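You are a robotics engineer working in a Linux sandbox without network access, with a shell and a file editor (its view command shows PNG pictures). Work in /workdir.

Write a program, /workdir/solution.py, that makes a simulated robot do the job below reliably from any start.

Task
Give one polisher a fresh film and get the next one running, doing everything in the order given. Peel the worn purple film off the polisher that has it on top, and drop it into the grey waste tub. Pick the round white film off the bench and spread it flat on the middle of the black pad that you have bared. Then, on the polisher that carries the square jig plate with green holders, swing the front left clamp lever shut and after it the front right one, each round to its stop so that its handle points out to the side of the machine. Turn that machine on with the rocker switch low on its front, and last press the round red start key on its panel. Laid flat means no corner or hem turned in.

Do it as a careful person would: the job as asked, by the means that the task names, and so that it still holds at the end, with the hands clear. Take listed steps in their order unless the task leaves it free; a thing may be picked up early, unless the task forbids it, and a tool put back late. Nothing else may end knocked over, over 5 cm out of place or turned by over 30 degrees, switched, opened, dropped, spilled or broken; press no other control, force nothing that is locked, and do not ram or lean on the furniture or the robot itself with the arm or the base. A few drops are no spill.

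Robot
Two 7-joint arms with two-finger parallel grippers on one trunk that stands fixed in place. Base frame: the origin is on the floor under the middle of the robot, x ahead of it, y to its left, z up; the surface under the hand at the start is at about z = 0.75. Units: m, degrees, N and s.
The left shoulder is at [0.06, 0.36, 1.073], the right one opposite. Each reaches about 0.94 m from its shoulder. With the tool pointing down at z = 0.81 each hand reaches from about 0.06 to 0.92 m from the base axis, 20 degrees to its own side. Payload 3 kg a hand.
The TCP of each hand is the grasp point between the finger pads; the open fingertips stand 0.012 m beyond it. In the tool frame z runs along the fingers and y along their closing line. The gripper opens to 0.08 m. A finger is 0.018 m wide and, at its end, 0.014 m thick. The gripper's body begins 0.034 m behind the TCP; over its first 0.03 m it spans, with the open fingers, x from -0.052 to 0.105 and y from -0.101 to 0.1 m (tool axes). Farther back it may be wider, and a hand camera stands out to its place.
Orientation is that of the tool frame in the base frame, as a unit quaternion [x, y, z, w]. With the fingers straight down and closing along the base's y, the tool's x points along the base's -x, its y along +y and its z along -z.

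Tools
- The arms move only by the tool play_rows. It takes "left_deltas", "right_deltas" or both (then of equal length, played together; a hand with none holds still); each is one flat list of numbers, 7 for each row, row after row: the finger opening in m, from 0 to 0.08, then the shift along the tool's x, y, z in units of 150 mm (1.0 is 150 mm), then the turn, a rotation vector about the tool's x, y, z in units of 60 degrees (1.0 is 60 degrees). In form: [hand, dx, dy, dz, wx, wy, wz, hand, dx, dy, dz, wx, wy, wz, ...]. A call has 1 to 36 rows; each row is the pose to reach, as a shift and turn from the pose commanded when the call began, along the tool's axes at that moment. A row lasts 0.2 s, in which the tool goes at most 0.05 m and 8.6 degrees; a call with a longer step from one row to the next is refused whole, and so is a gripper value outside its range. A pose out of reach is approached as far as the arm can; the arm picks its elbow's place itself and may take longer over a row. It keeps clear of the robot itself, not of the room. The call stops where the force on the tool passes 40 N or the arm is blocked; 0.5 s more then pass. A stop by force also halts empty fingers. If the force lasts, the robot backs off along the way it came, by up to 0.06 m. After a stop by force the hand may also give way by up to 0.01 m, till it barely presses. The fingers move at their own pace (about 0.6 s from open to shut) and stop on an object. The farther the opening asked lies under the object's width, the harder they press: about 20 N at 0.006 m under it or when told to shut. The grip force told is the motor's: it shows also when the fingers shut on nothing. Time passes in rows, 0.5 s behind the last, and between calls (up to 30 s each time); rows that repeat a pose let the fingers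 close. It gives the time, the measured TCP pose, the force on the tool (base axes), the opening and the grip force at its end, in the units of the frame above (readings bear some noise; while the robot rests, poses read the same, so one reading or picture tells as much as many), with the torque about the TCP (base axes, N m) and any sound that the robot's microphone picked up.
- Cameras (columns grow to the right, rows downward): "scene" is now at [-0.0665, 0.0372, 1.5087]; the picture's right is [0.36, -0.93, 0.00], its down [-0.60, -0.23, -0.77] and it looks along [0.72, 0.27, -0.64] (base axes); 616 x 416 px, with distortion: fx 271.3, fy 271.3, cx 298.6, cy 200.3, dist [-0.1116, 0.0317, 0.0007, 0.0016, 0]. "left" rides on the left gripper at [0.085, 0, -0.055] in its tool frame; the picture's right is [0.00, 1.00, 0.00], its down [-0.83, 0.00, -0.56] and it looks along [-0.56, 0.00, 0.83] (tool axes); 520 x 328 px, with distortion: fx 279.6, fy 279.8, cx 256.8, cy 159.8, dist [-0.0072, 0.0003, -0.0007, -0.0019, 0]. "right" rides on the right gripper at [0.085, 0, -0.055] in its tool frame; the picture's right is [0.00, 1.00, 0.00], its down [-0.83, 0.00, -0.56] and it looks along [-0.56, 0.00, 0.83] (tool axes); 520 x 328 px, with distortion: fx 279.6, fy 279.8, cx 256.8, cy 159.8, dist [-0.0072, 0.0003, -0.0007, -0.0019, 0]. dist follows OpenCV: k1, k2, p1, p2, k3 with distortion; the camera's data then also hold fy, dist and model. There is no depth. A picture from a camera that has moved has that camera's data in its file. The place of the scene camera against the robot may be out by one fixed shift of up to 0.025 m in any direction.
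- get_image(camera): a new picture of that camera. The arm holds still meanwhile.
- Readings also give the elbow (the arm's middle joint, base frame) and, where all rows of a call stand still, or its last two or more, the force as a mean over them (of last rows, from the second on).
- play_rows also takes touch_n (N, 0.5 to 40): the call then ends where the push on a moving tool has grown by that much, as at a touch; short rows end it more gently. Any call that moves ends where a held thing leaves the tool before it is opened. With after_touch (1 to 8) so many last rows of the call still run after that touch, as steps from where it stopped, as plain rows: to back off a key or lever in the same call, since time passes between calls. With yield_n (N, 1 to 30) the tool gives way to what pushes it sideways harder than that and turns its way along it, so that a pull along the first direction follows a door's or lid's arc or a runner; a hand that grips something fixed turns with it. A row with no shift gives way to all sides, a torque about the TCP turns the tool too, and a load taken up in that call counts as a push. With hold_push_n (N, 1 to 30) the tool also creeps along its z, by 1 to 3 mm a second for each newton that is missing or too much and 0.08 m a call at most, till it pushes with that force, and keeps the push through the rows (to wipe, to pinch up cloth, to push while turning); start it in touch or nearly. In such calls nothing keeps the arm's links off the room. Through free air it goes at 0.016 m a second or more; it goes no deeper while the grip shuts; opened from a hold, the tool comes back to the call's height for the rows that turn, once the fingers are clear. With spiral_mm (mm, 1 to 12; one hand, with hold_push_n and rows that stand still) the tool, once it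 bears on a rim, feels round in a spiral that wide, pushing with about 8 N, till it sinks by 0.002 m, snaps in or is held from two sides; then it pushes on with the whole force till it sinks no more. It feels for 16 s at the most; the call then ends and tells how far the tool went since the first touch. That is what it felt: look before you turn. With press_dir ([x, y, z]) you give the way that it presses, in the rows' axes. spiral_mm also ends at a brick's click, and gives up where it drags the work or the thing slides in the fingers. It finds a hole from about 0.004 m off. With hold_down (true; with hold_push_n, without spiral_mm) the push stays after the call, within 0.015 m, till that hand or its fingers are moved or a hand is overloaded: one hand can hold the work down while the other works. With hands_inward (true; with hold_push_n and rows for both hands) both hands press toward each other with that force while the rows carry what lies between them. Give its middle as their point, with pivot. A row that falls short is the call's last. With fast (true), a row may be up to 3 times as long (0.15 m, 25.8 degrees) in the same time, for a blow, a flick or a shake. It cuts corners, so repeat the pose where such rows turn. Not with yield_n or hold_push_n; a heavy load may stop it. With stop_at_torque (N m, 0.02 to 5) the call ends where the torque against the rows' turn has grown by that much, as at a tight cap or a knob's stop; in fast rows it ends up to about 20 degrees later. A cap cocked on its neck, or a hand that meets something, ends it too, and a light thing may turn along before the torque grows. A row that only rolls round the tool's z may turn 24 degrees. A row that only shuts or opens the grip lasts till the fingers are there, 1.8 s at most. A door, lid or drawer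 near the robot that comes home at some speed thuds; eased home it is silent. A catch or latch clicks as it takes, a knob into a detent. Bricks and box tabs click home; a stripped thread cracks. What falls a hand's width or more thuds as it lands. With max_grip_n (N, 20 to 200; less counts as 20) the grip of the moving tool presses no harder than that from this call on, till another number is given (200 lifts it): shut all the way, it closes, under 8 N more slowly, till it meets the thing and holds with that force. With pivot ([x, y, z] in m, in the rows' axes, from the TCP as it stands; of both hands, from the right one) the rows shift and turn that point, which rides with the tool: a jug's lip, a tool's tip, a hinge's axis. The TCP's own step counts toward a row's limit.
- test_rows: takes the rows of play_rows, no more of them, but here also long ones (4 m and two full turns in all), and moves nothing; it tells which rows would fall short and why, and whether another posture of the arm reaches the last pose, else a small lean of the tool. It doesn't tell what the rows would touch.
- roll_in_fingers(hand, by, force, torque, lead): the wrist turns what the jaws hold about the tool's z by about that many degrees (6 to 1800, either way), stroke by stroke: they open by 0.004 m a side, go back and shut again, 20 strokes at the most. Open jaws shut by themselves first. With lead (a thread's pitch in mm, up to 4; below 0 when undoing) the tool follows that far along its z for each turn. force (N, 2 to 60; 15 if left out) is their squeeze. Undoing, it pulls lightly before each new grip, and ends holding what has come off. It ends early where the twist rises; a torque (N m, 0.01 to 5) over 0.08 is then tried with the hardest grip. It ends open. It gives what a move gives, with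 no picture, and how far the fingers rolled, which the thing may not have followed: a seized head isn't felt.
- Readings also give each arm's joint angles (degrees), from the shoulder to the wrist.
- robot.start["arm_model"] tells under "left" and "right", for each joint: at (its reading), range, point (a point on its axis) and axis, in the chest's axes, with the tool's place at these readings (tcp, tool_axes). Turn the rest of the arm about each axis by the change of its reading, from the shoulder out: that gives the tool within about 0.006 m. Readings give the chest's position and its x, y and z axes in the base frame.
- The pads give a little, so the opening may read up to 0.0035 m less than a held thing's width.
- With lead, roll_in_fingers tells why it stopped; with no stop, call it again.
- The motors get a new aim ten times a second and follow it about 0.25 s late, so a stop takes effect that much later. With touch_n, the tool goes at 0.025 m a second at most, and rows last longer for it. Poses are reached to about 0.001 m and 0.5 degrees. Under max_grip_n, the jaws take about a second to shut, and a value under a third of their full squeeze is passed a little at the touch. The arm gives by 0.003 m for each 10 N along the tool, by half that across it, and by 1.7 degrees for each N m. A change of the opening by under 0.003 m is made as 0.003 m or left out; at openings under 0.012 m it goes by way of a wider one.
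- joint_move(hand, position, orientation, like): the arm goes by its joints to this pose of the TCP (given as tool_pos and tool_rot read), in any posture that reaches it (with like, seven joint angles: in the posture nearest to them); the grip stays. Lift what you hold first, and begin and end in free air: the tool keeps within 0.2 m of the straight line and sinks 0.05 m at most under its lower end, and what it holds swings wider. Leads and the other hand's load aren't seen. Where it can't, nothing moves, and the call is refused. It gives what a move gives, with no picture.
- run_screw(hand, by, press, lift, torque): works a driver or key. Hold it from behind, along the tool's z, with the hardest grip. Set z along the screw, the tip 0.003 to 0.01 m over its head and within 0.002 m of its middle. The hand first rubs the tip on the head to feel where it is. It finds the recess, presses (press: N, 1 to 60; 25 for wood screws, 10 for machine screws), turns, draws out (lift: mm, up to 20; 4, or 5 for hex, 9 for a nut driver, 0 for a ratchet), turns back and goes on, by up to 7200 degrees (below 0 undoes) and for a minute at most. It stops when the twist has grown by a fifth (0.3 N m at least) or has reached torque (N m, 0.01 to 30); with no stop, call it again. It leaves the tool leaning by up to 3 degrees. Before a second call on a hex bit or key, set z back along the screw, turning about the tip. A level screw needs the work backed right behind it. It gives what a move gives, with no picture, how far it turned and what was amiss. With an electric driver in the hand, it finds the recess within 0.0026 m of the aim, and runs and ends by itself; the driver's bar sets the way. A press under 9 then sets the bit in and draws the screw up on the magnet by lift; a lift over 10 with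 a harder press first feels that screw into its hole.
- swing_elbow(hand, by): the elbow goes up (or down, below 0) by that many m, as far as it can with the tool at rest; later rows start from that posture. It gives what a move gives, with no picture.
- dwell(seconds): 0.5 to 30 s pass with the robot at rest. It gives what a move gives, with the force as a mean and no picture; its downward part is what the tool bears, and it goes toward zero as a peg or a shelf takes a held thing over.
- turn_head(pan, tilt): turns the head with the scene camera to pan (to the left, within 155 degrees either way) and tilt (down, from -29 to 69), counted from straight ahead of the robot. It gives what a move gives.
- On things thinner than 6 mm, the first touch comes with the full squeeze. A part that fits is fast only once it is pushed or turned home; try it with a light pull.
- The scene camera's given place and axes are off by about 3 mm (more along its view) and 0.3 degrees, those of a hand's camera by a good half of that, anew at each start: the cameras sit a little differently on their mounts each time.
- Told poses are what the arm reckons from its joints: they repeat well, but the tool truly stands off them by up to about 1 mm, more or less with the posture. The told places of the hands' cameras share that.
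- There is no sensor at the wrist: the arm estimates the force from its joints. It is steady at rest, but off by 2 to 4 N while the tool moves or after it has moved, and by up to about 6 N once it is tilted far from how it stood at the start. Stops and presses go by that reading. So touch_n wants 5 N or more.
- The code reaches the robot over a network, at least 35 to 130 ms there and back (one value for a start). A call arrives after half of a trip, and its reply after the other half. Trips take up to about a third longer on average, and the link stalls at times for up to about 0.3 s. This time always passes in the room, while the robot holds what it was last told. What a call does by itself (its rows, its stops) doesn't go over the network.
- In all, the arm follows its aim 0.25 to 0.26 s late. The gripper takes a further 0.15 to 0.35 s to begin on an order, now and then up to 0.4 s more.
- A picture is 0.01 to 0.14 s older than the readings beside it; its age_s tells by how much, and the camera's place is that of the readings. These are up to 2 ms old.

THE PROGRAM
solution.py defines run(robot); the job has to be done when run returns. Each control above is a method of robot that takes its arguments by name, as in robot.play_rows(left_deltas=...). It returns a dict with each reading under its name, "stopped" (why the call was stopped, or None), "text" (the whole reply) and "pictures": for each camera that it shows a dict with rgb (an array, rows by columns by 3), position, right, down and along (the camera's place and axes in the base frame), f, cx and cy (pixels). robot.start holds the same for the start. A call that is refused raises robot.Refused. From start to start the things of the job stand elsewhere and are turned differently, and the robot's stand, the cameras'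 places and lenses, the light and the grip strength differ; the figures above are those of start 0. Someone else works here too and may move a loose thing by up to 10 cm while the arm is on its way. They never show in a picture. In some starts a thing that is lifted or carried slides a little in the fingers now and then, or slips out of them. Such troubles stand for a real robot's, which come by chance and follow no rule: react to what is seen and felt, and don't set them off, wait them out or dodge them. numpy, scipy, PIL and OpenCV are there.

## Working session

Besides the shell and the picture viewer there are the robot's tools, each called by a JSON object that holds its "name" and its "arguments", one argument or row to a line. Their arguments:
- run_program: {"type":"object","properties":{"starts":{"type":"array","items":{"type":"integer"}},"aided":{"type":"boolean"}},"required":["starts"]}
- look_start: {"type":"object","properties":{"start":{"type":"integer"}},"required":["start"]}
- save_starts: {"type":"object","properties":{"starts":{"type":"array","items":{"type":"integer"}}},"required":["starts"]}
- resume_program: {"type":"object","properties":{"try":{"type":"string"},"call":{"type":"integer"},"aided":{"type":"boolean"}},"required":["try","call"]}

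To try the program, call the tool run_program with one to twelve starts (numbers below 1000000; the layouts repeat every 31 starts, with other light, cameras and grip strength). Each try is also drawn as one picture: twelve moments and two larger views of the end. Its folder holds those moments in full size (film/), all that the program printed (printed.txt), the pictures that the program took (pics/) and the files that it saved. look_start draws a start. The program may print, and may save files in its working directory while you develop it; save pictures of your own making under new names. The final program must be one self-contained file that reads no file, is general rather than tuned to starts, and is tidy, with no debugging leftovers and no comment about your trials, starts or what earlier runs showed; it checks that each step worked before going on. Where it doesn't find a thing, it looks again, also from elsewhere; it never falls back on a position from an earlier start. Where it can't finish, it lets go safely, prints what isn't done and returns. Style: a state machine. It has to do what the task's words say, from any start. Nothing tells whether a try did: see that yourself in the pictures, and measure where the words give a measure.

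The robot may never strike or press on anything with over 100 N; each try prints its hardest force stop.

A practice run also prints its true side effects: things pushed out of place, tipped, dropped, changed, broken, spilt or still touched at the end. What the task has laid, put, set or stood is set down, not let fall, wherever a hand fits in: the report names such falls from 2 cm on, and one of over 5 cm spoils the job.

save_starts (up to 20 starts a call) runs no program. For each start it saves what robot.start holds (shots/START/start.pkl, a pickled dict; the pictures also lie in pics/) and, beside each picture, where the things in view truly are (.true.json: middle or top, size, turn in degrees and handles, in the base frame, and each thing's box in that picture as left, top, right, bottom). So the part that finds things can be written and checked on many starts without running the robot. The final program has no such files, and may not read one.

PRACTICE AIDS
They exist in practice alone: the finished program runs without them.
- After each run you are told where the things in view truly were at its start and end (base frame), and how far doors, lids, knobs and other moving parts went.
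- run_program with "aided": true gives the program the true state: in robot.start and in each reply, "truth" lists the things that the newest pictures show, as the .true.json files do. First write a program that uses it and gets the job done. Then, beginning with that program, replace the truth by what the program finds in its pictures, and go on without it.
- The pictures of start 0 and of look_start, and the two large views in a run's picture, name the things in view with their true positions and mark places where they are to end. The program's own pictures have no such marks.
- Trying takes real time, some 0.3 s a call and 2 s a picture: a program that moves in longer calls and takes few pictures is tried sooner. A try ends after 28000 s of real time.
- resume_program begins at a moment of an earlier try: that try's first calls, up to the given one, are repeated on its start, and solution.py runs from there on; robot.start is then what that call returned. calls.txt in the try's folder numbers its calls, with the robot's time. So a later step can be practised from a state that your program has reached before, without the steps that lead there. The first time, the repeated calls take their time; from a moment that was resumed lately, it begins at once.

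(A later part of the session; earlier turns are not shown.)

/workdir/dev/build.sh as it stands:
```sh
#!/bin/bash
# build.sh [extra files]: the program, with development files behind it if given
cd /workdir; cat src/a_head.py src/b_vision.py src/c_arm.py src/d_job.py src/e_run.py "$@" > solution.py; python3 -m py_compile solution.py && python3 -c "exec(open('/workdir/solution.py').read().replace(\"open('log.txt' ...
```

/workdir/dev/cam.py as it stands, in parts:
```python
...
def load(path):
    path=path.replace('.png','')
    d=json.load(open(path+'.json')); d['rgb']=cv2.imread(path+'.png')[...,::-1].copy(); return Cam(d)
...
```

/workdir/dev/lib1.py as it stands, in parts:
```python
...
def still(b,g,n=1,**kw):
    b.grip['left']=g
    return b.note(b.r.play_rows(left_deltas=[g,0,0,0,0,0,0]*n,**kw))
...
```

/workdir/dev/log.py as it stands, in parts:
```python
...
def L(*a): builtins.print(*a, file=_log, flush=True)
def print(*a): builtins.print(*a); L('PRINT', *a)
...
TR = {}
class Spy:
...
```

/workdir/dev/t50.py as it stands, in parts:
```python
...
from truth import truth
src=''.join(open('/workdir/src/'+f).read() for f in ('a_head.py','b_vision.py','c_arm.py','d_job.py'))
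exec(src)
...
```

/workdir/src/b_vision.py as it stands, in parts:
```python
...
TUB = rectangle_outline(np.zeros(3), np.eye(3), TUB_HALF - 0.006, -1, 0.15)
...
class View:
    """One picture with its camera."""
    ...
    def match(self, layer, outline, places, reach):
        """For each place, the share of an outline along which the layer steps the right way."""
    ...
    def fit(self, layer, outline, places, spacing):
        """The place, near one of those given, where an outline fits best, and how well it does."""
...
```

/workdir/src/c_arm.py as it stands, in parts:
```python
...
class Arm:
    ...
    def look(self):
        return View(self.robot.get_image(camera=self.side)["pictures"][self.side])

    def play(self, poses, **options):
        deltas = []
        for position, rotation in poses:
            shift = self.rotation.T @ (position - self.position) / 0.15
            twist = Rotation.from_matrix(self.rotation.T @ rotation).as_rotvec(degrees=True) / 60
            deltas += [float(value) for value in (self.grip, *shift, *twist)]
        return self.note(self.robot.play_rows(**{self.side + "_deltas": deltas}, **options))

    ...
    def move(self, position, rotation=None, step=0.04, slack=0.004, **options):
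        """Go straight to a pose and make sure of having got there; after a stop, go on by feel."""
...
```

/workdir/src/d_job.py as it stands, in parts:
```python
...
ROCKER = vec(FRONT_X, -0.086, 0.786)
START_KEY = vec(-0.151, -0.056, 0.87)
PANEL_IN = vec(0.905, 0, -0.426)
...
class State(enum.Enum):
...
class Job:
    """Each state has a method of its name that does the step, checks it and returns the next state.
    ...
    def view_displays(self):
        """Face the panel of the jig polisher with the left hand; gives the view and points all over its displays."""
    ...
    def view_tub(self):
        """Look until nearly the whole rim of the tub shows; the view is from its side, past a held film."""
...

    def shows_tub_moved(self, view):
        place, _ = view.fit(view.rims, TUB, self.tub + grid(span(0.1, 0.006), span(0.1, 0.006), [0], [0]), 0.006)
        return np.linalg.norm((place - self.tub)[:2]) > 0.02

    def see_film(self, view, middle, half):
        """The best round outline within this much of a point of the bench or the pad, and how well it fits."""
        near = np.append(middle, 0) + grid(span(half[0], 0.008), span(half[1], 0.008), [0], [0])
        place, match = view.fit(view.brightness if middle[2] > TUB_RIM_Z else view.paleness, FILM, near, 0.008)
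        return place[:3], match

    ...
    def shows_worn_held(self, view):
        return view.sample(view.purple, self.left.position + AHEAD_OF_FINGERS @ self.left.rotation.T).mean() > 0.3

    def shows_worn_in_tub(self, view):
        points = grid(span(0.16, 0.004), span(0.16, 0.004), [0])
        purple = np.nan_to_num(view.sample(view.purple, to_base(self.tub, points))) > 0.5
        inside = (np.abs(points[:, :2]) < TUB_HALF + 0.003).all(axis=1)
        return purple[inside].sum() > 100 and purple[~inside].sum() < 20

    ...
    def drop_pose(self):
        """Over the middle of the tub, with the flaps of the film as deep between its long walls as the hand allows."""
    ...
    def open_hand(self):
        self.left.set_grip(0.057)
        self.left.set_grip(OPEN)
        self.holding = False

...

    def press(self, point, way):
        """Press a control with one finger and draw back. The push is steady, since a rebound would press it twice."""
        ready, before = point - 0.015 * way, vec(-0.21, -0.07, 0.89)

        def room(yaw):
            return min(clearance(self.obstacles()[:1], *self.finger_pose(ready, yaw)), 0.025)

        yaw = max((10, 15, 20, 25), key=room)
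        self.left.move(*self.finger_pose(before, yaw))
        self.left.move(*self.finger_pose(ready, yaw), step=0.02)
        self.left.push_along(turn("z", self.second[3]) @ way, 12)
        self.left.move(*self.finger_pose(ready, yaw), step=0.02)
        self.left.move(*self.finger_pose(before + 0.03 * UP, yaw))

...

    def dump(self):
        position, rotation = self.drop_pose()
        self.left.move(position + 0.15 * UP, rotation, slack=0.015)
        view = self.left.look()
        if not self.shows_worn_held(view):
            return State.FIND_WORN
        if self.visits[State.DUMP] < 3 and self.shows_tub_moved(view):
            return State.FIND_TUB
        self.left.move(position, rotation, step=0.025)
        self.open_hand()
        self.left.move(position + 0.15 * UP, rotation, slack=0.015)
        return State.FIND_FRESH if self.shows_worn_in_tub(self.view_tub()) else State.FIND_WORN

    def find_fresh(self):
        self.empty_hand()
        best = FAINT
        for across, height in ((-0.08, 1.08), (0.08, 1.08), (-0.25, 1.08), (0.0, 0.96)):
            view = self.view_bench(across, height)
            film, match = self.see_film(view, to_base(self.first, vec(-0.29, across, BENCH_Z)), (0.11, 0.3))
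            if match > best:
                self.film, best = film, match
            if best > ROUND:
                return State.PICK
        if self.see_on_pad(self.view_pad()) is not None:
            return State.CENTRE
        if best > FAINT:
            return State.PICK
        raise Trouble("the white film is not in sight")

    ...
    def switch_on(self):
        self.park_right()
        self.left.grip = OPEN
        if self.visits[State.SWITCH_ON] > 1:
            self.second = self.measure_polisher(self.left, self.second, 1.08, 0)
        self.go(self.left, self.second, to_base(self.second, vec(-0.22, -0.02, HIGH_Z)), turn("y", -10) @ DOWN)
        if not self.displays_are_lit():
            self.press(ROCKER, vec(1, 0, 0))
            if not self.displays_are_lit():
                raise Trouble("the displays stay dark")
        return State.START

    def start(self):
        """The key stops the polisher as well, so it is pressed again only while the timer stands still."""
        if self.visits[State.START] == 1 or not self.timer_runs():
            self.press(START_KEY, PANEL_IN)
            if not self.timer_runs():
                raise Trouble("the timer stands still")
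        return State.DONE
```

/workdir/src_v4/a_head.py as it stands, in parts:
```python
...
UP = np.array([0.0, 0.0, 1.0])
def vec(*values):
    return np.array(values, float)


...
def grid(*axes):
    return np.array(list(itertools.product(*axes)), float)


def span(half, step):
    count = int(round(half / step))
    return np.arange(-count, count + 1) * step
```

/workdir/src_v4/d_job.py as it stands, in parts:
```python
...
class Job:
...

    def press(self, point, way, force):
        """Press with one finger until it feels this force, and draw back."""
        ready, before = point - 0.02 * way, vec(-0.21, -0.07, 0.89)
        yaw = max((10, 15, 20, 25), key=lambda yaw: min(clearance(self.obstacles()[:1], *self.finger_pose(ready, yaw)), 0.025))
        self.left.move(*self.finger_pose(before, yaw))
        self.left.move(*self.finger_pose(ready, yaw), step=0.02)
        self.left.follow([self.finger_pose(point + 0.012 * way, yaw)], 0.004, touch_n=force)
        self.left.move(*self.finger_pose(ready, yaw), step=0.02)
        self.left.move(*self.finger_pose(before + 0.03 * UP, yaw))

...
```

```bash
cd /workdir && grep -v image runs/052_start108/log.txt | sed 's/q \[[^]]*\]  //' | cut -c1-200
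```

```text
   TUB [([0.481, 0.157, 0.8], -91.0)] 28.5
    2 l n2  [0.4822, 0.1562, 0.9901] F [-0.1, 0.4, -0.6] g 0.0076   film [0.481, 0.154, 0.98] top 1.006 c [-14, -19, -16, -13] o 0.42
   TUB [([0.481, 0.157, 0.8], -91.0)] 29.6
    4 l n2  [0.4822, 0.1561, 0.9699] F [0.2, 1.2, -0.2] g 0.0076   film [0.481, 0.154, 0.96] top 0.985 c [-14, -19, -17, -13] o 0.42
   TUB [([0.481, 0.157, 0.8], -91.0)] 30.7
    6 l n2  [0.4823, 0.1561, 0.95] F [-0.2, 0.4, 0.6] g 0.0076   film [0.481, 0.154, 0.94] top 0.965 c [-14, -19, -16, -13] o 0.42
   TUB [([0.481, 0.157, 0.8], -91.0)] 31.7
    8 l n2  [0.4815, 0.1556, 0.9298] F [-1.0, -0.9, 0.4] g 0.0076   film [0.481, 0.154, 0.92] top 0.945 c [-15, -20, -17, -14] o 0.43
   TUB [([0.481, 0.157, 0.8], -91.0)] 32.8
   10 l n2  [0.4819, 0.1562, 0.9098] F [-0.6, 0.6, 0.7] g 0.0076   film [0.481, 0.154, 0.9] top 0.925 c [-14, -19, -17, -13] o 0.43
   TUB [([0.483, 0.09, 0.8], -85.0)] 33.9
   12 l n2  [0.4823, 0.1563, 0.8908] F [-1.2, 0.7, 0.2] g 0.0076   film [0.481, 0.154, 0.881] top 0.906 c [-15, -19, -16, -13] o 0.44
   TUB [([0.484, 0.066, 0.8], -85.0)] 34.9
   14 l n2  [0.4824, 0.156, 0.8701] F [-1.3, -0.7, 1.2] g 0.0076   film [0.482, 0.155, 0.862] top 0.886 c [-13, -9, -19, -15] o 0.48
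   TUB [([0.484, 0.066, 0.8], -85.0)] 36.0
   16 l n1  [0.4824, 0.1561, 0.8692] F [-1.3, -0.9, 0.2] g 0.0573   film [0.504, 0.15, 0.843] top 0.875 c [-24, 21, 15, -20] o 0.90
   17 l n1  [0.4824, 0.1561, 0.8692] F [-1.4, -1.0, 0.3] g 0.08   film [0.512, 0.145, 0.843] top 0.868 c [-20, 15, 10, -14] o 0.94
   TUB [([0.484, 0.066, 0.8], -85.0)] 38.8
```

```bash
cd /workdir && cat > dev/x18.py <<'EOF'

def run(robot):
    spy = Spy(robot); job = Job(spy); a = job.left; spy.verbose = False
    job.first = vec(0.705, 0.416, 0, 0); job.tub = vec(0.431, 0.134, 0.85, 84)
    home = vec(0.7095, -0.0700, 0, -0.3)
    def plat(): return [t.get('now') for t in TR['now'] if t['name'] == 'platen' and -0.2 < t['centre'][1] < 0.1]
    def hold(force):
        def f(way, _):
            r = a.play([(a.position, a.rotation)] * 13, hold_push_n=force, press_dir=(way @ a.rotation).tolist(), hold_down=True)
            L('     ', r['left_ft_force'], r['left_tool_pos'], r['stopped'])
        return f
    def stroke(way, _):
        p = a.position.copy()
        r = a.play([(p + d * way, a.rotation) for d in (0.005, 0.009, 0.013, 0.017, 0.017, 0.017)])
        L('     ', r['left_ft_force'], r['left_tool_pos'], r['stopped'])
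    running = False
    for name, f in (('hold12', hold(12)), ('hold18', hold(18)), ('hold7', hold(7)), ('stroke', stroke)):
        a.push_along = f; bad = 0
        for k in range(14):
            job.second = home + vec(0.00015 * k - 0.001, 0, 0, 0)
            job.press(START_KEY, PANEL_IN)
            job.view_displays(); p0 = plat(); spy.dwell(seconds=0.5); a.look(); now = plat() != p0
            bad += now == running; running = now
        L('X', name, 'bad', bad)
EOF
dev/build.sh dev/log.py dev/x18.py
```

```text
built
```

{"name": "resume_program", "arguments": {
  "try": "051_start118",
  "call": 83,
  "aided": true
}}

```text
start 118: the program ran to its end; ended at 790 s after 529 calls; force stops 0; side effects: none; picture: runs/053_start118/film.png
truly, at the start (base frame, m): polishing film middle [0.712, 0.419, 1.019], its own corners [[0.667, 0.464, 1.019], [0.667, 0.374, 1.019], [0.757, 0.374, 1.019], [0.757, 0.464, 1.019]], 100% lying open; waste water tub middle [0.431, 0.134, 0.8], turned -96.0 degrees; polishing film middle [0.44, 0.4, 0.75], its own corners [[0.395, 0.445, 0.75], [0.395, 0.355, 0.75], [0.485, 0.355, 0.75], [0.485, 0.445, 0.75]], 100% lying open; first polisher pad seat top [0.712, 0.419, 1.019], turned -90.0 degrees; front left clamp lever middle [0.608, 0.014, 1.043], turned to 115.0 degrees (shut 0.0, open 115.0); front right clamp lever middle [0.602, -0.162, 1.043], turned to 115.0 degrees (shut 0.0, open 115.0); mains switch middle [0.539, -0.152, 0.785], turned to -12.0 degrees (shut -12.0, open 12.0); start key middle [0.559, -0.125, 0.87], slid to -0.0 (shut 0.0, open 0.001); front right clamp lever middle [0.597, 0.324, 1.043], turned to 112.0 degrees (shut 0.0, open 115.0); front left clamp lever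 middle [0.601, 0.501, 1.043], turned to 115.0 degrees (shut 0.0, open 115.0); rubber polishing pad middle [0.712, 0.419, 1.016], turned -90.0 degrees; platen middle [0.712, 0.419, 1.008], turned to -0.0 degrees (shut 0.0, open 360.0); bottle cap middle [0.563, 0.117, 0.902], turned -70.0 degrees; green-holder polishing jig middle [0.711, -0.072, 1.029], turned -91.0 degrees; back right clamp lever middle [0.813, 0.326, 1.043], turned to 115.0 degrees (shut 0.0, open 115.0); start key middle [0.554, 0.362, 0.87], slid to -0.0 (shut 0.0, open 0.001)
truly, at the end (base frame, m): polishing film middle [0.433, 0.144, 0.774], its own corners [[0.373, 0.142, 0.779], [0.426, 0.083, 0.775], [0.49, 0.141, 0.754], [0.435, 0.204, 0.763]], 97% lying open; waste water tub middle [0.431, 0.134, 0.8], turned -96.0 degrees; polishing film middle [0.71, 0.419, 1.019], its own corners [[0.66, 0.457, 1.019], [0.672, 0.368, 1.019], [0.761, 0.381, 1.019], [0.749, 0.47, 1.019]], 100% lying open; first polisher pad seat top [0.712, 0.419, 1.019], turned -90.0 degrees; front left clamp lever middle [0.614, 0.036, 1.043], turned to 0.0 degrees (shut 0.0, open 115.0); front right clamp lever middle [0.619, -0.179, 1.043], turned to 0.0 degrees (shut 0.0, open 115.0); mains switch middle [0.539, -0.152, 0.785], turned to 12.0 degrees (shut -12.0, open 12.0); start key middle [0.559, -0.125, 0.87], slid to -0.0 (shut 0.0, open 0.001); jog key middle [0.56, -0.08, 0.87], slid to -0.0 (shut 0.0, open 0.001); clear key middle [0.56, -0.103, 0.87], slid to -0.0 (shut 0.0, open 0.001); down key middle [0.56, -0.058, 0.87], slid to -0.0 (shut 0.0, open 0.001); up key middle [0.56, -0.035, 0.87], slid to -0.0 (shut 0.0, open 0.001); mode key middle [0.561, -0.013, 0.87], slid to -0.0 (shut 0.0, open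 0.001); platen crank middle [0.711, -0.072, 1.0], turned to 227183.1 degrees (shut 0.0, open 360.0); green-holder polishing jig middle [0.711, -0.072, 1.029], turned -91.0 degrees; platen middle [0.716, -0.067, 1.008], turned to -222639.5 degrees (shut 0.0, open 360.0)
truly, parts that move: front left clamp lever turns from 0 (shut) to 115 (open) degrees: 115 at the start, -0 to 115 on the way, 0 at the end; front right clamp lever turns from 0 (shut) to 115 (open) degrees: 115 at the start, -0 to 115 on the way, -0 at the end; mains switch turns from -12 (shut) to 12 (open) degrees: -12 at the start, -12 to 12 on the way, 12 at the end; start key slides from 0 (shut) to 1 (open) mm: -0 at the start, -0 to 1.2 on the way, -0 at the end; front right clamp lever turns from 0 (shut) to 115 (open) degrees: 112 at the start, 112 to 112 on the way, 112 at the end; front left clamp lever turns from 0 (shut) to 115 (open) degrees: 115 at the start, 115 to 115 on the way, 115 at the end; platen turns from 0 (shut) to 360 (open) degrees: -0 at the start, -222640 to -0 on the way, -222640 at the end; back right clamp lever turns from 0 (shut) to 115 (open) degrees: 115 at the start, 0 to 115 on the way, 0 at the end
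```

```bash
cd /workdir && grep -v 'image\|FIT' runs/053_start118/log.txt | cut -c1-100
```

```text
      [-11.4, 4.4, 4.9] [0.5528, -0.171, 0.874] None
      [-10.9, 4.7, 4.5] [0.5526, -0.1723, 0.8743] None
      [-12.6, 4.7, 2.0] [0.5526, -0.1724, 0.8733] None
      [-10.3, 4.1, 5.3] [0.5529, -0.1724, 0.8748] None
      [-11.3, 3.3, 3.5] [0.553, -0.1724, 0.8745] None
      [-11.7, 3.0, 3.4] [0.553, -0.1716, 0.8747] None
      [-11.0, 3.7, 4.1] [0.5529, -0.1727, 0.8744] None
      [-11.3, 4.1, 4.3] [0.5532, -0.172, 0.8749] None
      [-12.2, 3.9, 3.1] [0.5534, -0.172, 0.875] None
      [-12.0, 3.1, 2.6] [0.5531, -0.1723, 0.8743] None
      [-10.0, 2.7, 3.9] [0.5535, -0.1722, 0.8748] None
      [-10.6, 4.4, 4.1] [0.5528, -0.1716, 0.8747] None
      [-11.5, 2.5, 2.6] [0.5528, -0.1719, 0.8745] None
      [-12.1, 3.7, 4.2] [0.5529, -0.1718, 0.8744] None
X hold12 bad 2
      [-18.7, 6.1, 6.8] [0.5532, -0.1719, 0.8741] None
      [-16.3, 6.1, 6.6] [0.553, -0.1722, 0.8743] None
      [-16.8, 6.7, 6.0] [0.5533, -0.1721, 0.8734] None
      [-16.7, 5.4, 6.5] [0.5536, -0.1723, 0.8745] None
      [-17.4, 6.5, 5.1] [0.5531, -0.1721, 0.8733] None
      [-16.1, 3.6, 4.4] [0.5533, -0.1721, 0.8743] None
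      [-19.2, 8.3, 6.9] [0.5539, -0.1718, 0.875] None
      [-18.4, 7.1, 5.1] [0.5534, -0.1722, 0.8739] None
      [-16.7, 4.8, 3.7] [0.5533, -0.1722, 0.8749] None
      [-20.0, 6.4, 5.5] [0.5538, -0.1725, 0.8746] None
      [-15.4, 3.6, 4.0] [0.553, -0.1723, 0.8739] None
      [-16.3, 6.4, 6.8] [0.5536, -0.1715, 0.8748] None
      [-17.0, 5.0, 4.3] [0.5534, -0.1721, 0.8749] None
      [-16.1, 5.0, 6.5] [0.5534, -0.1729, 0.8753] None
X hold18 bad 0
      [-6.1, 3.0, 1.5] [0.5522, -0.1715, 0.8738] None
      [-3.7, 0.5, -0.8] [0.5514, -0.172, 0.8753] None
      [-1.8, -0.6, -1.2] [0.5501, -0.1714, 0.8756] None
      [-4.5, -1.0, 0.8] [0.5525, -0.1721, 0.8748] None
      [-3.8, 0.2, 0.0] [0.5507, -0.1725, 0.8751] None
      [-4.0, -0.8, -1.6] [0.5514, -0.1728, 0.8749] None
      [-3.7, -1.7, 0.8] [0.5524, -0.1725, 0.8745] None
      [-5.0, 0.4, -0.8] [0.552, -0.172, 0.8747] None
      [-4.1, 1.2, -0.1] [0.5517, -0.1722, 0.876] None
      [-3.5, -0.2, -0.1] [0.5517, -0.1727, 0.8751] None
      [-4.5, 1.2, 0.4] [0.5524, -0.1717, 0.8754] None
      [-4.8, -2.1, -2.3] [0.5525, -0.1726, 0.8754] None
      [-7.4, -0.9, 0.7] [0.5526, -0.1725, 0.8748] None
      [-4.5, 0.0, -0.2] [0.5525, -0.1722, 0.8755] None
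X hold7 bad 6
      [-5.7, -0.2, -0.8] [0.5522, -0.1726, 0.8744] None
      [-5.8, -1.1, -0.5] [0.5521, -0.1718, 0.8742] None
      [-5.3, 0.8, 1.5] [0.5524, -0.1721, 0.8752] None
      [-4.3, -0.4, 0.5] [0.5521, -0.1715, 0.8746] None
      [-5.7, -0.7, 0.4] [0.552, -0.1725, 0.8741] None
      [-6.5, 1.2, 1.7] [0.5522, -0.1714, 0.8741] None
      [-4.2, 0.2, 0.9] [0.5527, -0.1728, 0.8755] None
      [-6.5, 1.4, 1.1] [0.5524, -0.1724, 0.8741] None
      [-7.1, 0.3, 3.2] [0.5523, -0.1722, 0.8748] None
      [-7.4, -0.5, 2.1] [0.5524, -0.1719, 0.8744] None
      [-7.8, 1.7, -0.5] [0.5526, -0.1715, 0.8746] None
      [-6.6, 0.9, 1.5] [0.5527, -0.1721, 0.8749] None
      [-7.2, 2.1, 1.5] [0.5529, -0.1718, 0.8747] None
      [-8.0, -0.3, 0.8] [0.5536, -0.1727, 0.8751] None
X stroke bad 2
```

```bash
cd /workdir && cat > dev/x20.py <<'EOF'

import pickle
def run(robot):
    spy = Spy(robot); job = Job(spy); a = job.left; a.grip = 0.008; spy.verbose = False
    a.look()
    def tub():
        t = [t for t in TR['now'] if 'waste' in t['name']]
        return vec(t[0]['centre'][0], t[0]['centre'][1], 0.85, t[0]['yaw']) if t else None
    job.tub = tub(); home = a.position.copy(); out = []
    for dx, dy, z in [(0, 0, 0.93), (0, 0, 0.9), (0, 0, 0.88), (0, 0, 0.86), (0, 0, 0.88), (-0.025, 0, 0.88), (0, 0.025, 0.88), (0, -0.025, 0.88), (0, 0, 0.92), (-0.06, 0, 0.92), (-0.06, 0, 0.88), (-0.06, 0, 0.92), (0, -0.08, 0.92), (0, -0.08, 0.88)]:
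        a.move(vec(home[0] + dx, home[1] + dy, z), step=0.025, slack=0.01)
        r = spy.get_image(camera='left')
        out.append((dx, dy, z, tub(), r['pictures']['left'], a.position, a.rotation))
    pickle.dump((job.tub, out), open('low.pkl', 'wb'))
EOF
dev/build.sh dev/log.py dev/x20.py; for s in 051_start93 051_start115 043_start233 043_start250 043_start237; do grep -A3 "STATE dump" runs/$s/log.txt | cut -c1-80; done
```

```text
built
STATE dump t=25
   18 l n8  [0.4798, 0.0414, 1.0115] F [0.1, 0.4, -0.1] g 0.0075 q [18, 0, 19, 1
   19 image left
  FIT TUB [  0.4763   0.0437   0.85   106.3994] match 0.58 err [-1.7 -3.3] yaw 1
STATE dump t=26
   18 l n6  [0.2624, 0.186, 1.0099] F [0.1, 1.3, 0.0] g 0.0077 q [6, -38, 33, 15
   19 image left
  FIT TUB [ 0.2615  0.1837  0.85   76.6002] match 0.69 err [-3.5 -0.3] yaw 0.6
STATE dump t=55
   36 l n10 [0.4203, 0.1903, 1.0509] F [0.0, 0.6, 1.4] g 0.0078 q [18, -24, 6, 1
   37 image left
  FIT TUB [ 0.4197  0.1948  0.85   93.1569] match 0.59 err [-1.3  0.8] yaw 0.2
STATE dump t=27
   19 l n10 [0.3136, 0.082, 1.0097] F [1.6, 1.8, -2.1] g 0.0082 q [6, -33, 41, 1
   20 image left
  FIT TUB [ 0.3115  0.0831  0.85   87.2773] match 0.69 err [2.5 0.1] yaw -0.7
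STATE dump t=27
   19 l n5  [0.4221, 0.1693, 1.0107] F [0.0, 0.4, -0.8] g 0.0083 q [13, -20, 14,
   20 image left
  FIT TUB [  0.4211   0.169    0.85   162.0642] match 0.55 err [1.1 0. ] yaw -0.
```

{"name": "resume_program", "arguments": {
  "try": "051_start93",
  "call": 19,
  "aided": true
}}

```text
start 93: the program ran to its end; ended at 46 s after 29 calls; force stops 0; side effects: film purple is still touched; picture: runs/054_start93/film.png
truly, at the start (base frame, m): polishing film middle [0.762, 0.419, 1.019], its own corners [[0.717, 0.464, 1.019], [0.717, 0.374, 1.019], [0.807, 0.374, 1.019], [0.807, 0.464, 1.019]], 100% lying open; waste water tub middle [0.478, 0.047, 0.8], turned 105.0 degrees; polishing film middle [0.49, 0.4, 0.75], its own corners [[0.445, 0.445, 0.75], [0.445, 0.355, 0.75], [0.535, 0.355, 0.75], [0.535, 0.445, 0.75]], 100% lying open; first polisher pad seat top [0.762, 0.419, 1.019], turned -90.0 degrees; front left clamp lever middle [0.658, 0.014, 1.043], turned to 115.0 degrees (shut 0.0, open 115.0); front right clamp lever middle [0.652, -0.162, 1.043], turned to 115.0 degrees (shut 0.0, open 115.0); mains switch middle [0.589, -0.152, 0.785], turned to -12.0 degrees (shut -12.0, open 12.0); start key middle [0.609, -0.125, 0.87], slid to -0.0 (shut 0.0, open 0.001); front right clamp lever middle [0.647, 0.324, 1.043], turned to 112.0 degrees (shut 0.0, open 115.0); green-holder polishing jig middle [0.761, -0.073, 1.029], turned -91.0 degrees; back right clamp lever middle [0.851, -0.181, 1.043], turned to 0.0 degrees (shut 0.0, open 115.0); front left clamp lever middle [0.651, 0.501, 1.043], turned to 115.0 degrees (shut 0.0, open 115.0); rubber polishing pad middle [0.762, 0.419, 1.016], turned -90.0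 degrees; platen middle [0.762, 0.419, 1.008], turned to -0.0 degrees (shut 0.0, open 360.0); clear key middle [0.609, -0.103, 0.87], slid to -0.0 (shut 0.0, open 0.001); jog key middle [0.61, -0.08, 0.87], slid to -0.0 (shut 0.0, open 0.001)
truly, at the end (base frame, m): polishing film middle [0.48, -0.037, 0.872], its own corners [[0.45, -0.003, 0.853], [0.434, -0.033, 0.858], [0.515, -0.067, 0.855], [0.521, -0.055, 0.854]], 43% lying open; waste water tub middle [0.478, 0.047, 0.8], turned 105.0 degrees; polishing film middle [0.49, 0.4, 0.75], its own corners [[0.445, 0.445, 0.75], [0.445, 0.355, 0.75], [0.535, 0.355, 0.75], [0.535, 0.445, 0.75]], 100% lying open; front left clamp lever middle [0.658, 0.014, 1.043], turned to 115.0 degrees (shut 0.0, open 115.0); front right clamp lever middle [0.652, -0.162, 1.043], turned to 115.0 degrees (shut 0.0, open 115.0); mains switch middle [0.589, -0.152, 0.785], turned to -12.0 degrees (shut -12.0, open 12.0); start key middle [0.609, -0.125, 0.87], slid to -0.0 (shut 0.0, open 0.001); down key middle [0.61, -0.058, 0.87], slid to -0.0 (shut 0.0, open 0.001); jog key middle [0.61, -0.08, 0.87], slid to -0.0 (shut 0.0, open 0.001); clear key middle [0.609, -0.103, 0.87], slid to -0.0 (shut 0.0, open 0.001); water bottle middle [0.613, 0.117, 0.828], turned -70.0 degrees; second fibre polisher middle [0.736, -0.072, 0.912], turned -91.0 degrees; platen middle [0.768, -0.07, 1.008], turned to 0.0 degrees (shut 0.0, open 360.0); green-holder polishing jig middle [0.761, -0.073, 1.029], turned -91.0 degrees; masking tape roll middle [0.644, 0.223, 0.76], turned -60.0 degrees; clear plastic tub middle [0.795, 0.145, 0.787], turned -93.0 degrees
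truly, parts that move: front left clamp lever turns from 0 (shut) to 115 (open) degrees: 115 at the start, 115 to 115 on the way, 115 at the end; front right clamp lever turns from 0 (shut) to 115 (open) degrees: 115 at the start, 115 to 115 on the way, 115 at the end; mains switch turns from -12 (shut) to 12 (open) degrees: -12 at the start, -12 to -12 on the way, -12 at the end; start key slides from 0 (shut) to 1 (open) mm: -0 at the start, -0 to -0 on the way, -0 at the end; front right clamp lever turns from 0 (shut) to 115 (open) degrees: 112 at the start, 112 to 112 on the way, 112 at the end; back right clamp lever turns from 0 (shut) to 115 (open) degrees: 0 at the start, 0 to 115 on the way, 115 at the end; front left clamp lever turns from 0 (shut) to 115 (open) degrees: 115 at the start, 115 to 115 on the way, 115 at the end; platen turns from 0 (shut) to 360 (open) degrees: -0 at the start, -0 to -0 on the way, 0 at the end
```

{"name": "resume_program", "arguments": {
  "try": "043_start237",
  "call": 20,
  "aided": true
}}

```text
start 237: the program ran to its end; ended at 47 s after 29 calls; force stops 0; side effects: film purple is still touched; picture: runs/055_start237/film.png
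truly, at the start (base frame, m): polishing film middle [0.712, 0.369, 1.019], its own corners [[0.667, 0.414, 1.019], [0.667, 0.324, 1.019], [0.757, 0.324, 1.019], [0.757, 0.414, 1.019]], 100% lying open; waste water tub middle [0.42, 0.169, 0.8], turned -17.0 degrees; polishing film middle [0.44, 0.35, 0.75], its own corners [[0.395, 0.395, 0.75], [0.395, 0.305, 0.75], [0.485, 0.305, 0.75], [0.485, 0.395, 0.75]], 100% lying open; first polisher pad seat top [0.712, 0.369, 1.019], turned -90.0 degrees; front left clamp lever middle [0.608, -0.036, 1.043], turned to 115.0 degrees (shut 0.0, open 115.0); front right clamp lever middle [0.602, -0.212, 1.043], turned to 115.0 degrees (shut 0.0, open 115.0); mains switch middle [0.539, -0.202, 0.785], turned to -12.0 degrees (shut -12.0, open 12.0); start key middle [0.559, -0.175, 0.87], slid to -0.0 (shut 0.0, open 0.001); front right clamp lever middle [0.597, 0.274, 1.043], turned to 112.0 degrees (shut 0.0, open 115.0); front left clamp lever middle [0.601, 0.451, 1.043], turned to 115.0 degrees (shut 0.0, open 115.0); rubber polishing pad middle [0.712, 0.369, 1.016], turned -90.0 degrees; platen middle [0.712, 0.369, 1.008], turned to -0.0 degrees (shut 0.0, open 360.0); back right clamp lever middle [0.813, 0.276, 1.043], turned to 115.0 degrees (shut 0.0, open 115.0); back left clamp lever middle [0.81, 0.453, 1.043], turned to 115.0 degrees (shut 0.0, open 115.0); green-holder polishing jig middle [0.711, -0.122, 1.029], turned -91.0 degrees; start key middle [0.554, 0.312, 0.87], slid to -0.0 (shut 0.0, open 0.001)
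truly, at the end (base frame, m): polishing film middle [0.419, 0.09, 0.867], its own corners [[0.375, 0.115, 0.853], [0.379, 0.066, 0.858], [0.463, 0.075, 0.856], [0.463, 0.104, 0.845]], 52% lying open; waste water tub middle [0.42, 0.169, 0.8], turned -17.0 degrees; polishing film middle [0.44, 0.35, 0.75], its own corners [[0.395, 0.395, 0.75], [0.395, 0.305, 0.75], [0.485, 0.305, 0.75], [0.485, 0.395, 0.75]], 100% lying open; front left clamp lever middle [0.608, -0.036, 1.043], turned to 115.0 degrees (shut 0.0, open 115.0); front right clamp lever middle [0.602, -0.212, 1.043], turned to 115.0 degrees (shut 0.0, open 115.0); mains switch middle [0.539, -0.202, 0.785], turned to -12.0 degrees (shut -12.0, open 12.0); start key middle [0.559, -0.175, 0.87], slid to -0.0 (shut 0.0, open 0.001); water bottle middle [0.563, 0.067, 0.828], turned -70.0 degrees; mode key middle [0.561, -0.063, 0.87], slid to -0.0 (shut 0.0, open 0.001); up key middle [0.56, -0.085, 0.87], slid to -0.0 (shut 0.0, open 0.001); down key middle [0.56, -0.108, 0.87], slid to -0.0 (shut 0.0, open 0.001); mains switch middle [0.534, 0.284, 0.785], turned to 12.0 degrees (shut -12.0, open 12.0); start key middle [0.554, 0.312, 0.87], slid to -0.0 (shut 0.0, open 0.001); jog key middle [0.56, -0.13, 0.87], slid to -0.0 (shut 0.0, open 0.001); clear key middle [0.554, 0.334, 0.87], slid to -0.0 (shut 0.0, open 0.001); clear key middle [0.559, -0.153, 0.87], slid to -0.0 (shut 0.0, open 0.001)
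truly, parts that move: front left clamp lever turns from 0 (shut) to 115 (open) degrees: 115 at the start, 115 to 115 on the way, 115 at the end; front right clamp lever turns from 0 (shut) to 115 (open) degrees: 115 at the start, 115 to 115 on the way, 115 at the end; mains switch turns from -12 (shut) to 12 (open) degrees: -12 at the start, -12 to -12 on the way, -12 at the end; start key slides from 0 (shut) to 1 (open) mm: -0 at the start, -0 to -0 on the way, -0 at the end; front right clamp lever turns from 0 (shut) to 115 (open) degrees: 112 at the start, 112 to 112 on the way, 112 at the end; front left clamp lever turns from 0 (shut) to 115 (open) degrees: 115 at the start, 115 to 115 on the way, 115 at the end; platen turns from 0 (shut) to 360 (open) degrees: -0 at the start, -0 to -0 on the way, -0 at the end; back right clamp lever turns from 0 (shut) to 115 (open) degrees: 115 at the start, 115 to 115 on the way, 115 at the end
```

```bash
cd /workdir && python3 - <<'EOF'
import pickle, glob, cv2, numpy as np
rows=[]
for f in sorted(glob.glob('runs/05[45]*/low.pkl')):
    tub,out=pickle.load(open(f,'rb')); print(f,tub,[o[3] for o in out][-1])
    rows+= [np.hstack([out[i][4]['rgb'] for i in idx]) for idx in ((0,1,2,3),(5,7,10,13))]
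m=np.vstack(rows)[...,::-1]; cv2.imwrite('dev/m1.png',cv2.resize(m,None,fx=0.75,fy=0.75,interpolation=cv2.INTER_AREA))
EOF
```

```text
runs/054_start93/low.pkl [4.78e-01 4.70e-02 8.50e-01 1.05e+02] [4.78e-01 4.70e-02 8.50e-01 1.05e+02]
runs/055_start237/low.pkl [  0.42    0.169   0.85  -17.   ] [  0.42    0.169   0.85  -17.   ]
```

View /workdir/dev/m1.png

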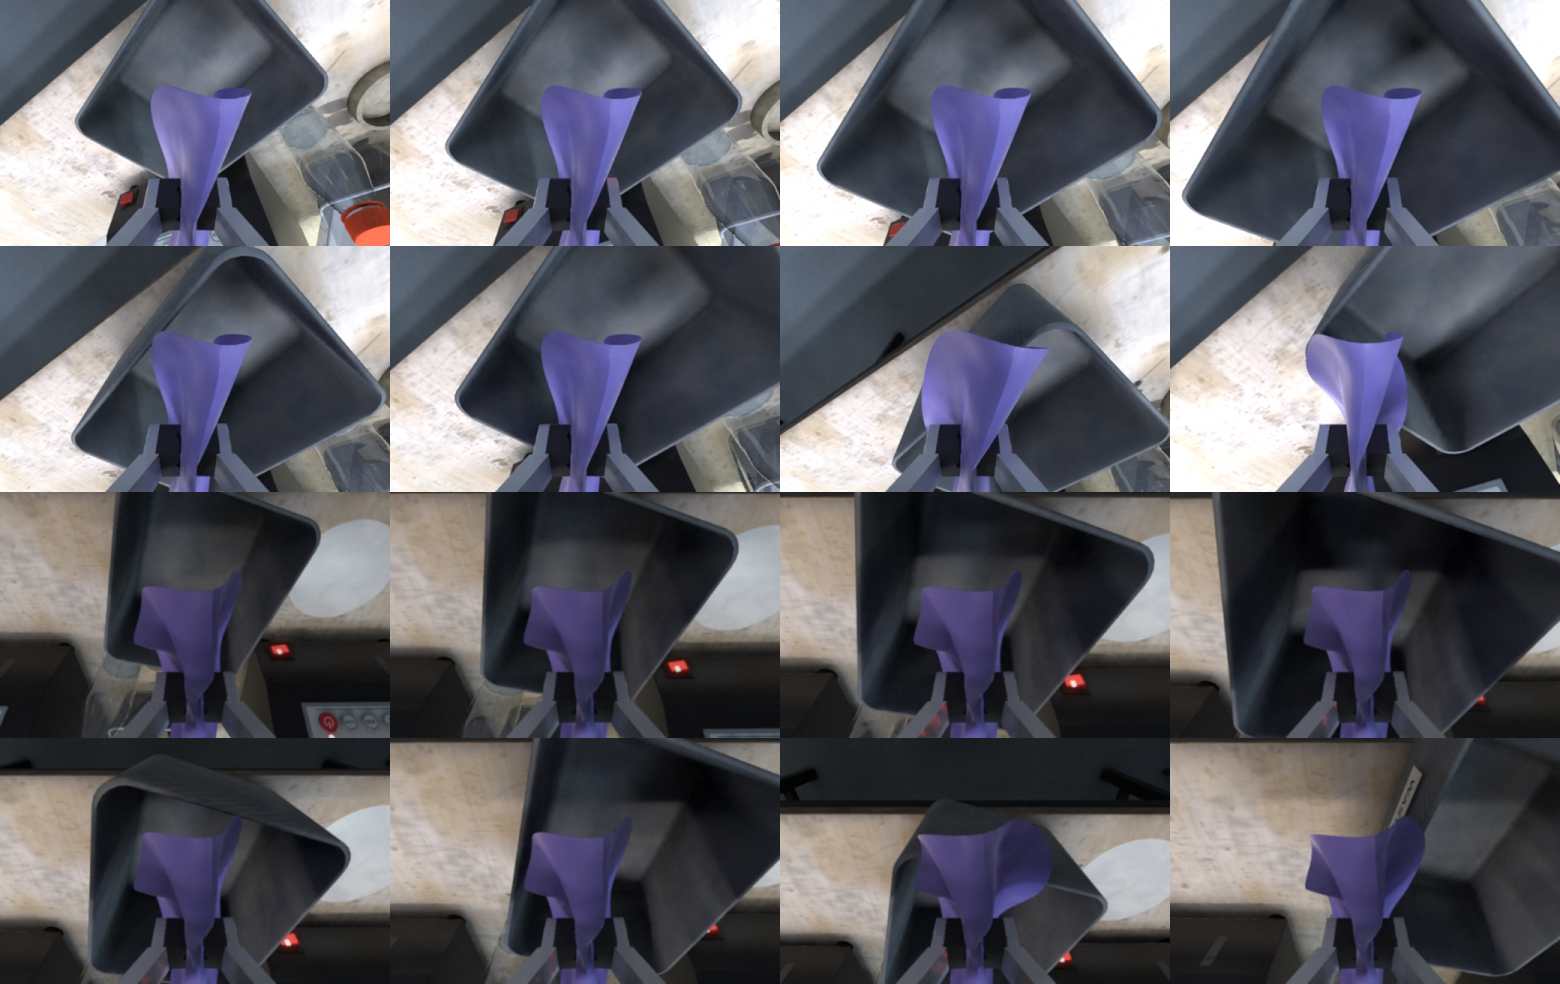

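```bash
cd /workdir && cat > dev/t51.py <<'EOF'
import sys, pickle, glob, time
src=''.join(open('/workdir/src/'+f).read() for f in ('a_head.py','b_vision.py','c_arm.py','d_job.py'))
exec(src); np.set_printoptions(precision=3,suppress=True)
for f in sorted(glob.glob('/workdir/runs/*/low.pkl')):
    tub,out=pickle.load(open(f,'rb')); print(f)
    for dx,dy,z,t,pic,pos,rot in out:
        t=tub if t is None else t
        v=View(pic); exp=vec(pos[0],pos[1],0.85,t[3])
        t0=time.time()
        p,m=v.fit(v.rims,TUB,exp+grid(span(0.1,0.006),span(0.1,0.006),[0],span(22.5,7.5)),0.006); t1=time.time()-t0
        q,n=v.fit(v.rims,TUB,exp+grid(span(0.006,0.006),span(0.006,0.006),[0],[0]),0.006)
        m0=v.match(v.rims,TUB,exp[None],0.006)[0]; m1=v.match(v.brightness,TUB,exp[None],0.012)[0]
        print('%6.3f %6.3f %.2f'%(dx,dy,z),'wide err %5.1f mm %5.1f deg m %.2f'%(np.linalg.norm((p-t)[:2])*1e3,p[3]-t[3],m),'| near moved %5.1f m %.2f'%(np.linalg.norm((q-exp)[:2])*1e3,n),'| plain %.2f %.2f'%(m0,m1),'%.1fs'%t1)
EOF
python3 dev/t51.py
```

```text
/workdir/runs/054_start93/low.pkl
 0.000  0.000 0.93 wide err   5.1 mm  -0.1 deg m 0.66 | near moved   5.8 m 0.66 | plain 0.48 0.47 0.1s
 0.000  0.000 0.90 wide err   4.7 mm  -0.3 deg m 0.74 | near moved   4.7 m 0.74 | plain 0.58 0.56 0.1s
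 0.000  0.000 0.88 wide err   5.3 mm  -0.2 deg m 0.80 | near moved   6.9 m 0.80 | plain 0.69 0.60 0.1s
 0.000  0.000 0.86 wide err   5.2 mm   0.1 deg m 0.56 | near moved   6.5 m 0.57 | plain 0.53 0.42 0.1s
 0.000  0.000 0.88 wide err   5.8 mm  -0.0 deg m 0.81 | near moved   7.1 m 0.81 | plain 0.70 0.63 0.1s
-0.025  0.000 0.88 wide err   4.3 mm   1.6 deg m 0.63 | near moved  19.6 m 0.62 | plain 0.36 0.22 0.1s
 0.000  0.025 0.88 wide err   3.9 mm   1.7 deg m 0.76 | near moved  22.2 m 0.71 | plain 0.12 0.34 0.1s
 0.000 -0.025 0.88 wide err   6.2 mm  -1.0 deg m 0.51 | near moved  10.3 m 0.35 | plain 0.36 0.15 0.1s
 0.000  0.000 0.92 wide err   4.8 mm   0.3 deg m 0.75 | near moved   5.3 m 0.75 | plain 0.57 0.49 0.1s
-0.060  0.000 0.92 wide err   5.2 mm   0.1 deg m 0.50 | near moved  20.1 m 0.26 | plain 0.26 0.21 0.1s
-0.060  0.000 0.88 wide err   6.5 mm  -0.9 deg m 0.48 | near moved  13.9 m 0.29 | plain 0.17 0.21 0.1s
-0.060  0.000 0.92 wide err   4.5 mm   0.1 deg m 0.52 | near moved  11.1 m 0.31 | plain 0.28 0.22 0.1s
 0.000 -0.080 0.92 wide err 109.7 mm -11.3 deg m 0.48 | near moved  14.9 m 0.15 | plain 0.07 -0.03 0.1s
 0.000 -0.080 0.88 wide err  93.8 mm   0.0 deg m 0.42 | near moved  16.7 m 0.24 | plain 0.01 0.03 0.1s
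/workdir/runs/055_start237/low.pkl
 0.000  0.000 0.93 wide err   0.4 mm  -1.3 deg m 0.75 | near moved   1.4 m 0.75 | plain 0.66 0.43 0.1s
 0.000  0.000 0.90 wide err   0.5 mm  -1.6 deg m 0.67 | near moved   2.6 m 0.67 | plain 0.61 0.52 0.1s
 0.000  0.000 0.88 wide err   1.0 mm   0.2 deg m 0.77 | near moved   2.0 m 0.77 | plain 0.64 0.60 0.1s
 0.000  0.000 0.86 wide err   0.9 mm  -0.2 deg m 0.42 | near moved   2.9 m 0.42 | plain 0.21 0.15 0.1s
 0.000  0.000 0.88 wide err   0.9 mm  -0.2 deg m 0.76 | near moved   2.4 m 0.76 | plain 0.64 0.60 0.1s
-0.025  0.000 0.88 wide err   0.9 mm   0.2 deg m 0.49 | near moved  12.6 m 0.64 | plain 0.32 0.23 0.1s
 0.000  0.025 0.88 wide err   1.2 mm  -0.1 deg m 0.73 | near moved  11.0 m 0.29 | plain 0.23 0.25 0.1s
 0.000 -0.025 0.88 wide err   2.8 mm  -0.4 deg m 0.70 | near moved  11.9 m 0.38 | plain 0.09 0.17 0.1s
 0.000  0.000 0.92 wide err   0.3 mm  -1.4 deg m 0.63 | near moved   1.9 m 0.63 | plain 0.61 0.42 0.1s
-0.060  0.000 0.92 wide err   0.7 mm   0.3 deg m 0.62 | near moved  17.8 m 0.38 | plain 0.04 0.16 0.1s
-0.060  0.000 0.88 wide err  61.3 mm  -0.2 deg m 0.47 | near moved  16.2 m 0.47 | plain 0.02 0.10 0.1s
-0.060  0.000 0.92 wide err   1.6 mm  -0.5 deg m 0.61 | near moved  14.3 m 0.35 | plain 0.04 0.19 0.1s
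 0.000 -0.080 0.92 wide err 179.6 mm  18.4 deg m 0.47 | near moved  10.3 m -0.03 | plain -0.16 -0.25 0.1s
 0.000 -0.080 0.88 wide err  45.5 mm  17.4 deg m 0.33 | near moved   5.5 m 0.15 | plain 0.08 -0.01 0.1s
```

```bash
cd /workdir && python3 - <<'EOF'
s=open('src/d_job.py').read()
old=s[s.index('    def shows_tub_moved(self'):s.index('    def see_film(self')]
new='''    def shows_tub_in_place(self, view):
        near = self.tub + grid(span(0.1, 0.006), span(0.1, 0.006), [0], span(22.5, 7.5))
        place, match = view.fit(view.rims, TUB, near, 0.006)
        return match > 0.45 and np.linalg.norm((place - self.tub)[:2]) < 0.015

'''
s=s.replace(old,new)
old=s[s.index('    def dump(self):'):s.index('    def find_fresh(self):')]
new='''    def dump(self):
        """Let the film go low in the tub, after a last look that both are still there."""
        position, rotation = self.drop_pose()
        self.left.move(position + 0.15 * UP, rotation, slack=0.015)
        self.left.move(position + 0.02 * UP, rotation, step=0.025)
        view = self.left.look()
        if self.shows_worn_held(view) and (self.shows_tub_in_place(view) or self.visits[State.DUMP] > 3):
            self.left.move(position, rotation)
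            self.open_hand()
        self.left.move(position + 0.15 * UP, rotation, slack=0.015)
        if self.holding:
            return State.FIND_TUB
        return State.FIND_FRESH if self.shows_worn_in_tub(self.view_tub()) else State.FIND_WORN

'''
s=s.replace(old,new)
s=s.replace('''    def press(self, point, way):
        """Press a control with one finger and draw back. The push is steady, since a rebound would press it twice."""''','''    def press(self, point, way, force):
        """Press a control with one finger and draw back."""''')
s=s.replace('@ way, 12)','@ way, force)').replace("self.press(ROCKER, vec(1, 0, 0))","self.press(ROCKER, vec(1, 0, 0), 12)").replace("self.press(START_KEY, PANEL_IN)","self.press(START_KEY, PANEL_IN, 18)")
s=s.replace('''"""The key stops the polisher as well, so it is pressed again only while the timer stands still."""''','''"""A second press stops the polisher: push too firmly to rebound, and again only if the timer stands still."""''')
open('src/d_job.py','w').write(s)
import glob,re,numpy as np
for f in sorted(glob.glob('runs/0[345]*/log.txt')):
    L=[l for l in open(f) if 'FIT TUB' in l]
    P=[[float(x) for x in re.search(r'\[([^\]]*)\]',l).group(1).split()] for l in L if float(re.search(r'match (\S+)',l).group(1))>0.66]
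    if len(P)>1 and np.hypot(P[0][0]-P[-1][0],P[0][1]-P[-1][1])>0.01: print(f,P[0],P[-1])
EOF
ls runs | grep start108; dev/build.sh dev/log.py
```

```text
runs/051_start108/log.txt [0.482, 0.156, 0.85, 89.2696] [0.4764, 0.1229, 0.85, 104.8508]
039_start108
042_start108
051_start108
052_start108
built
```

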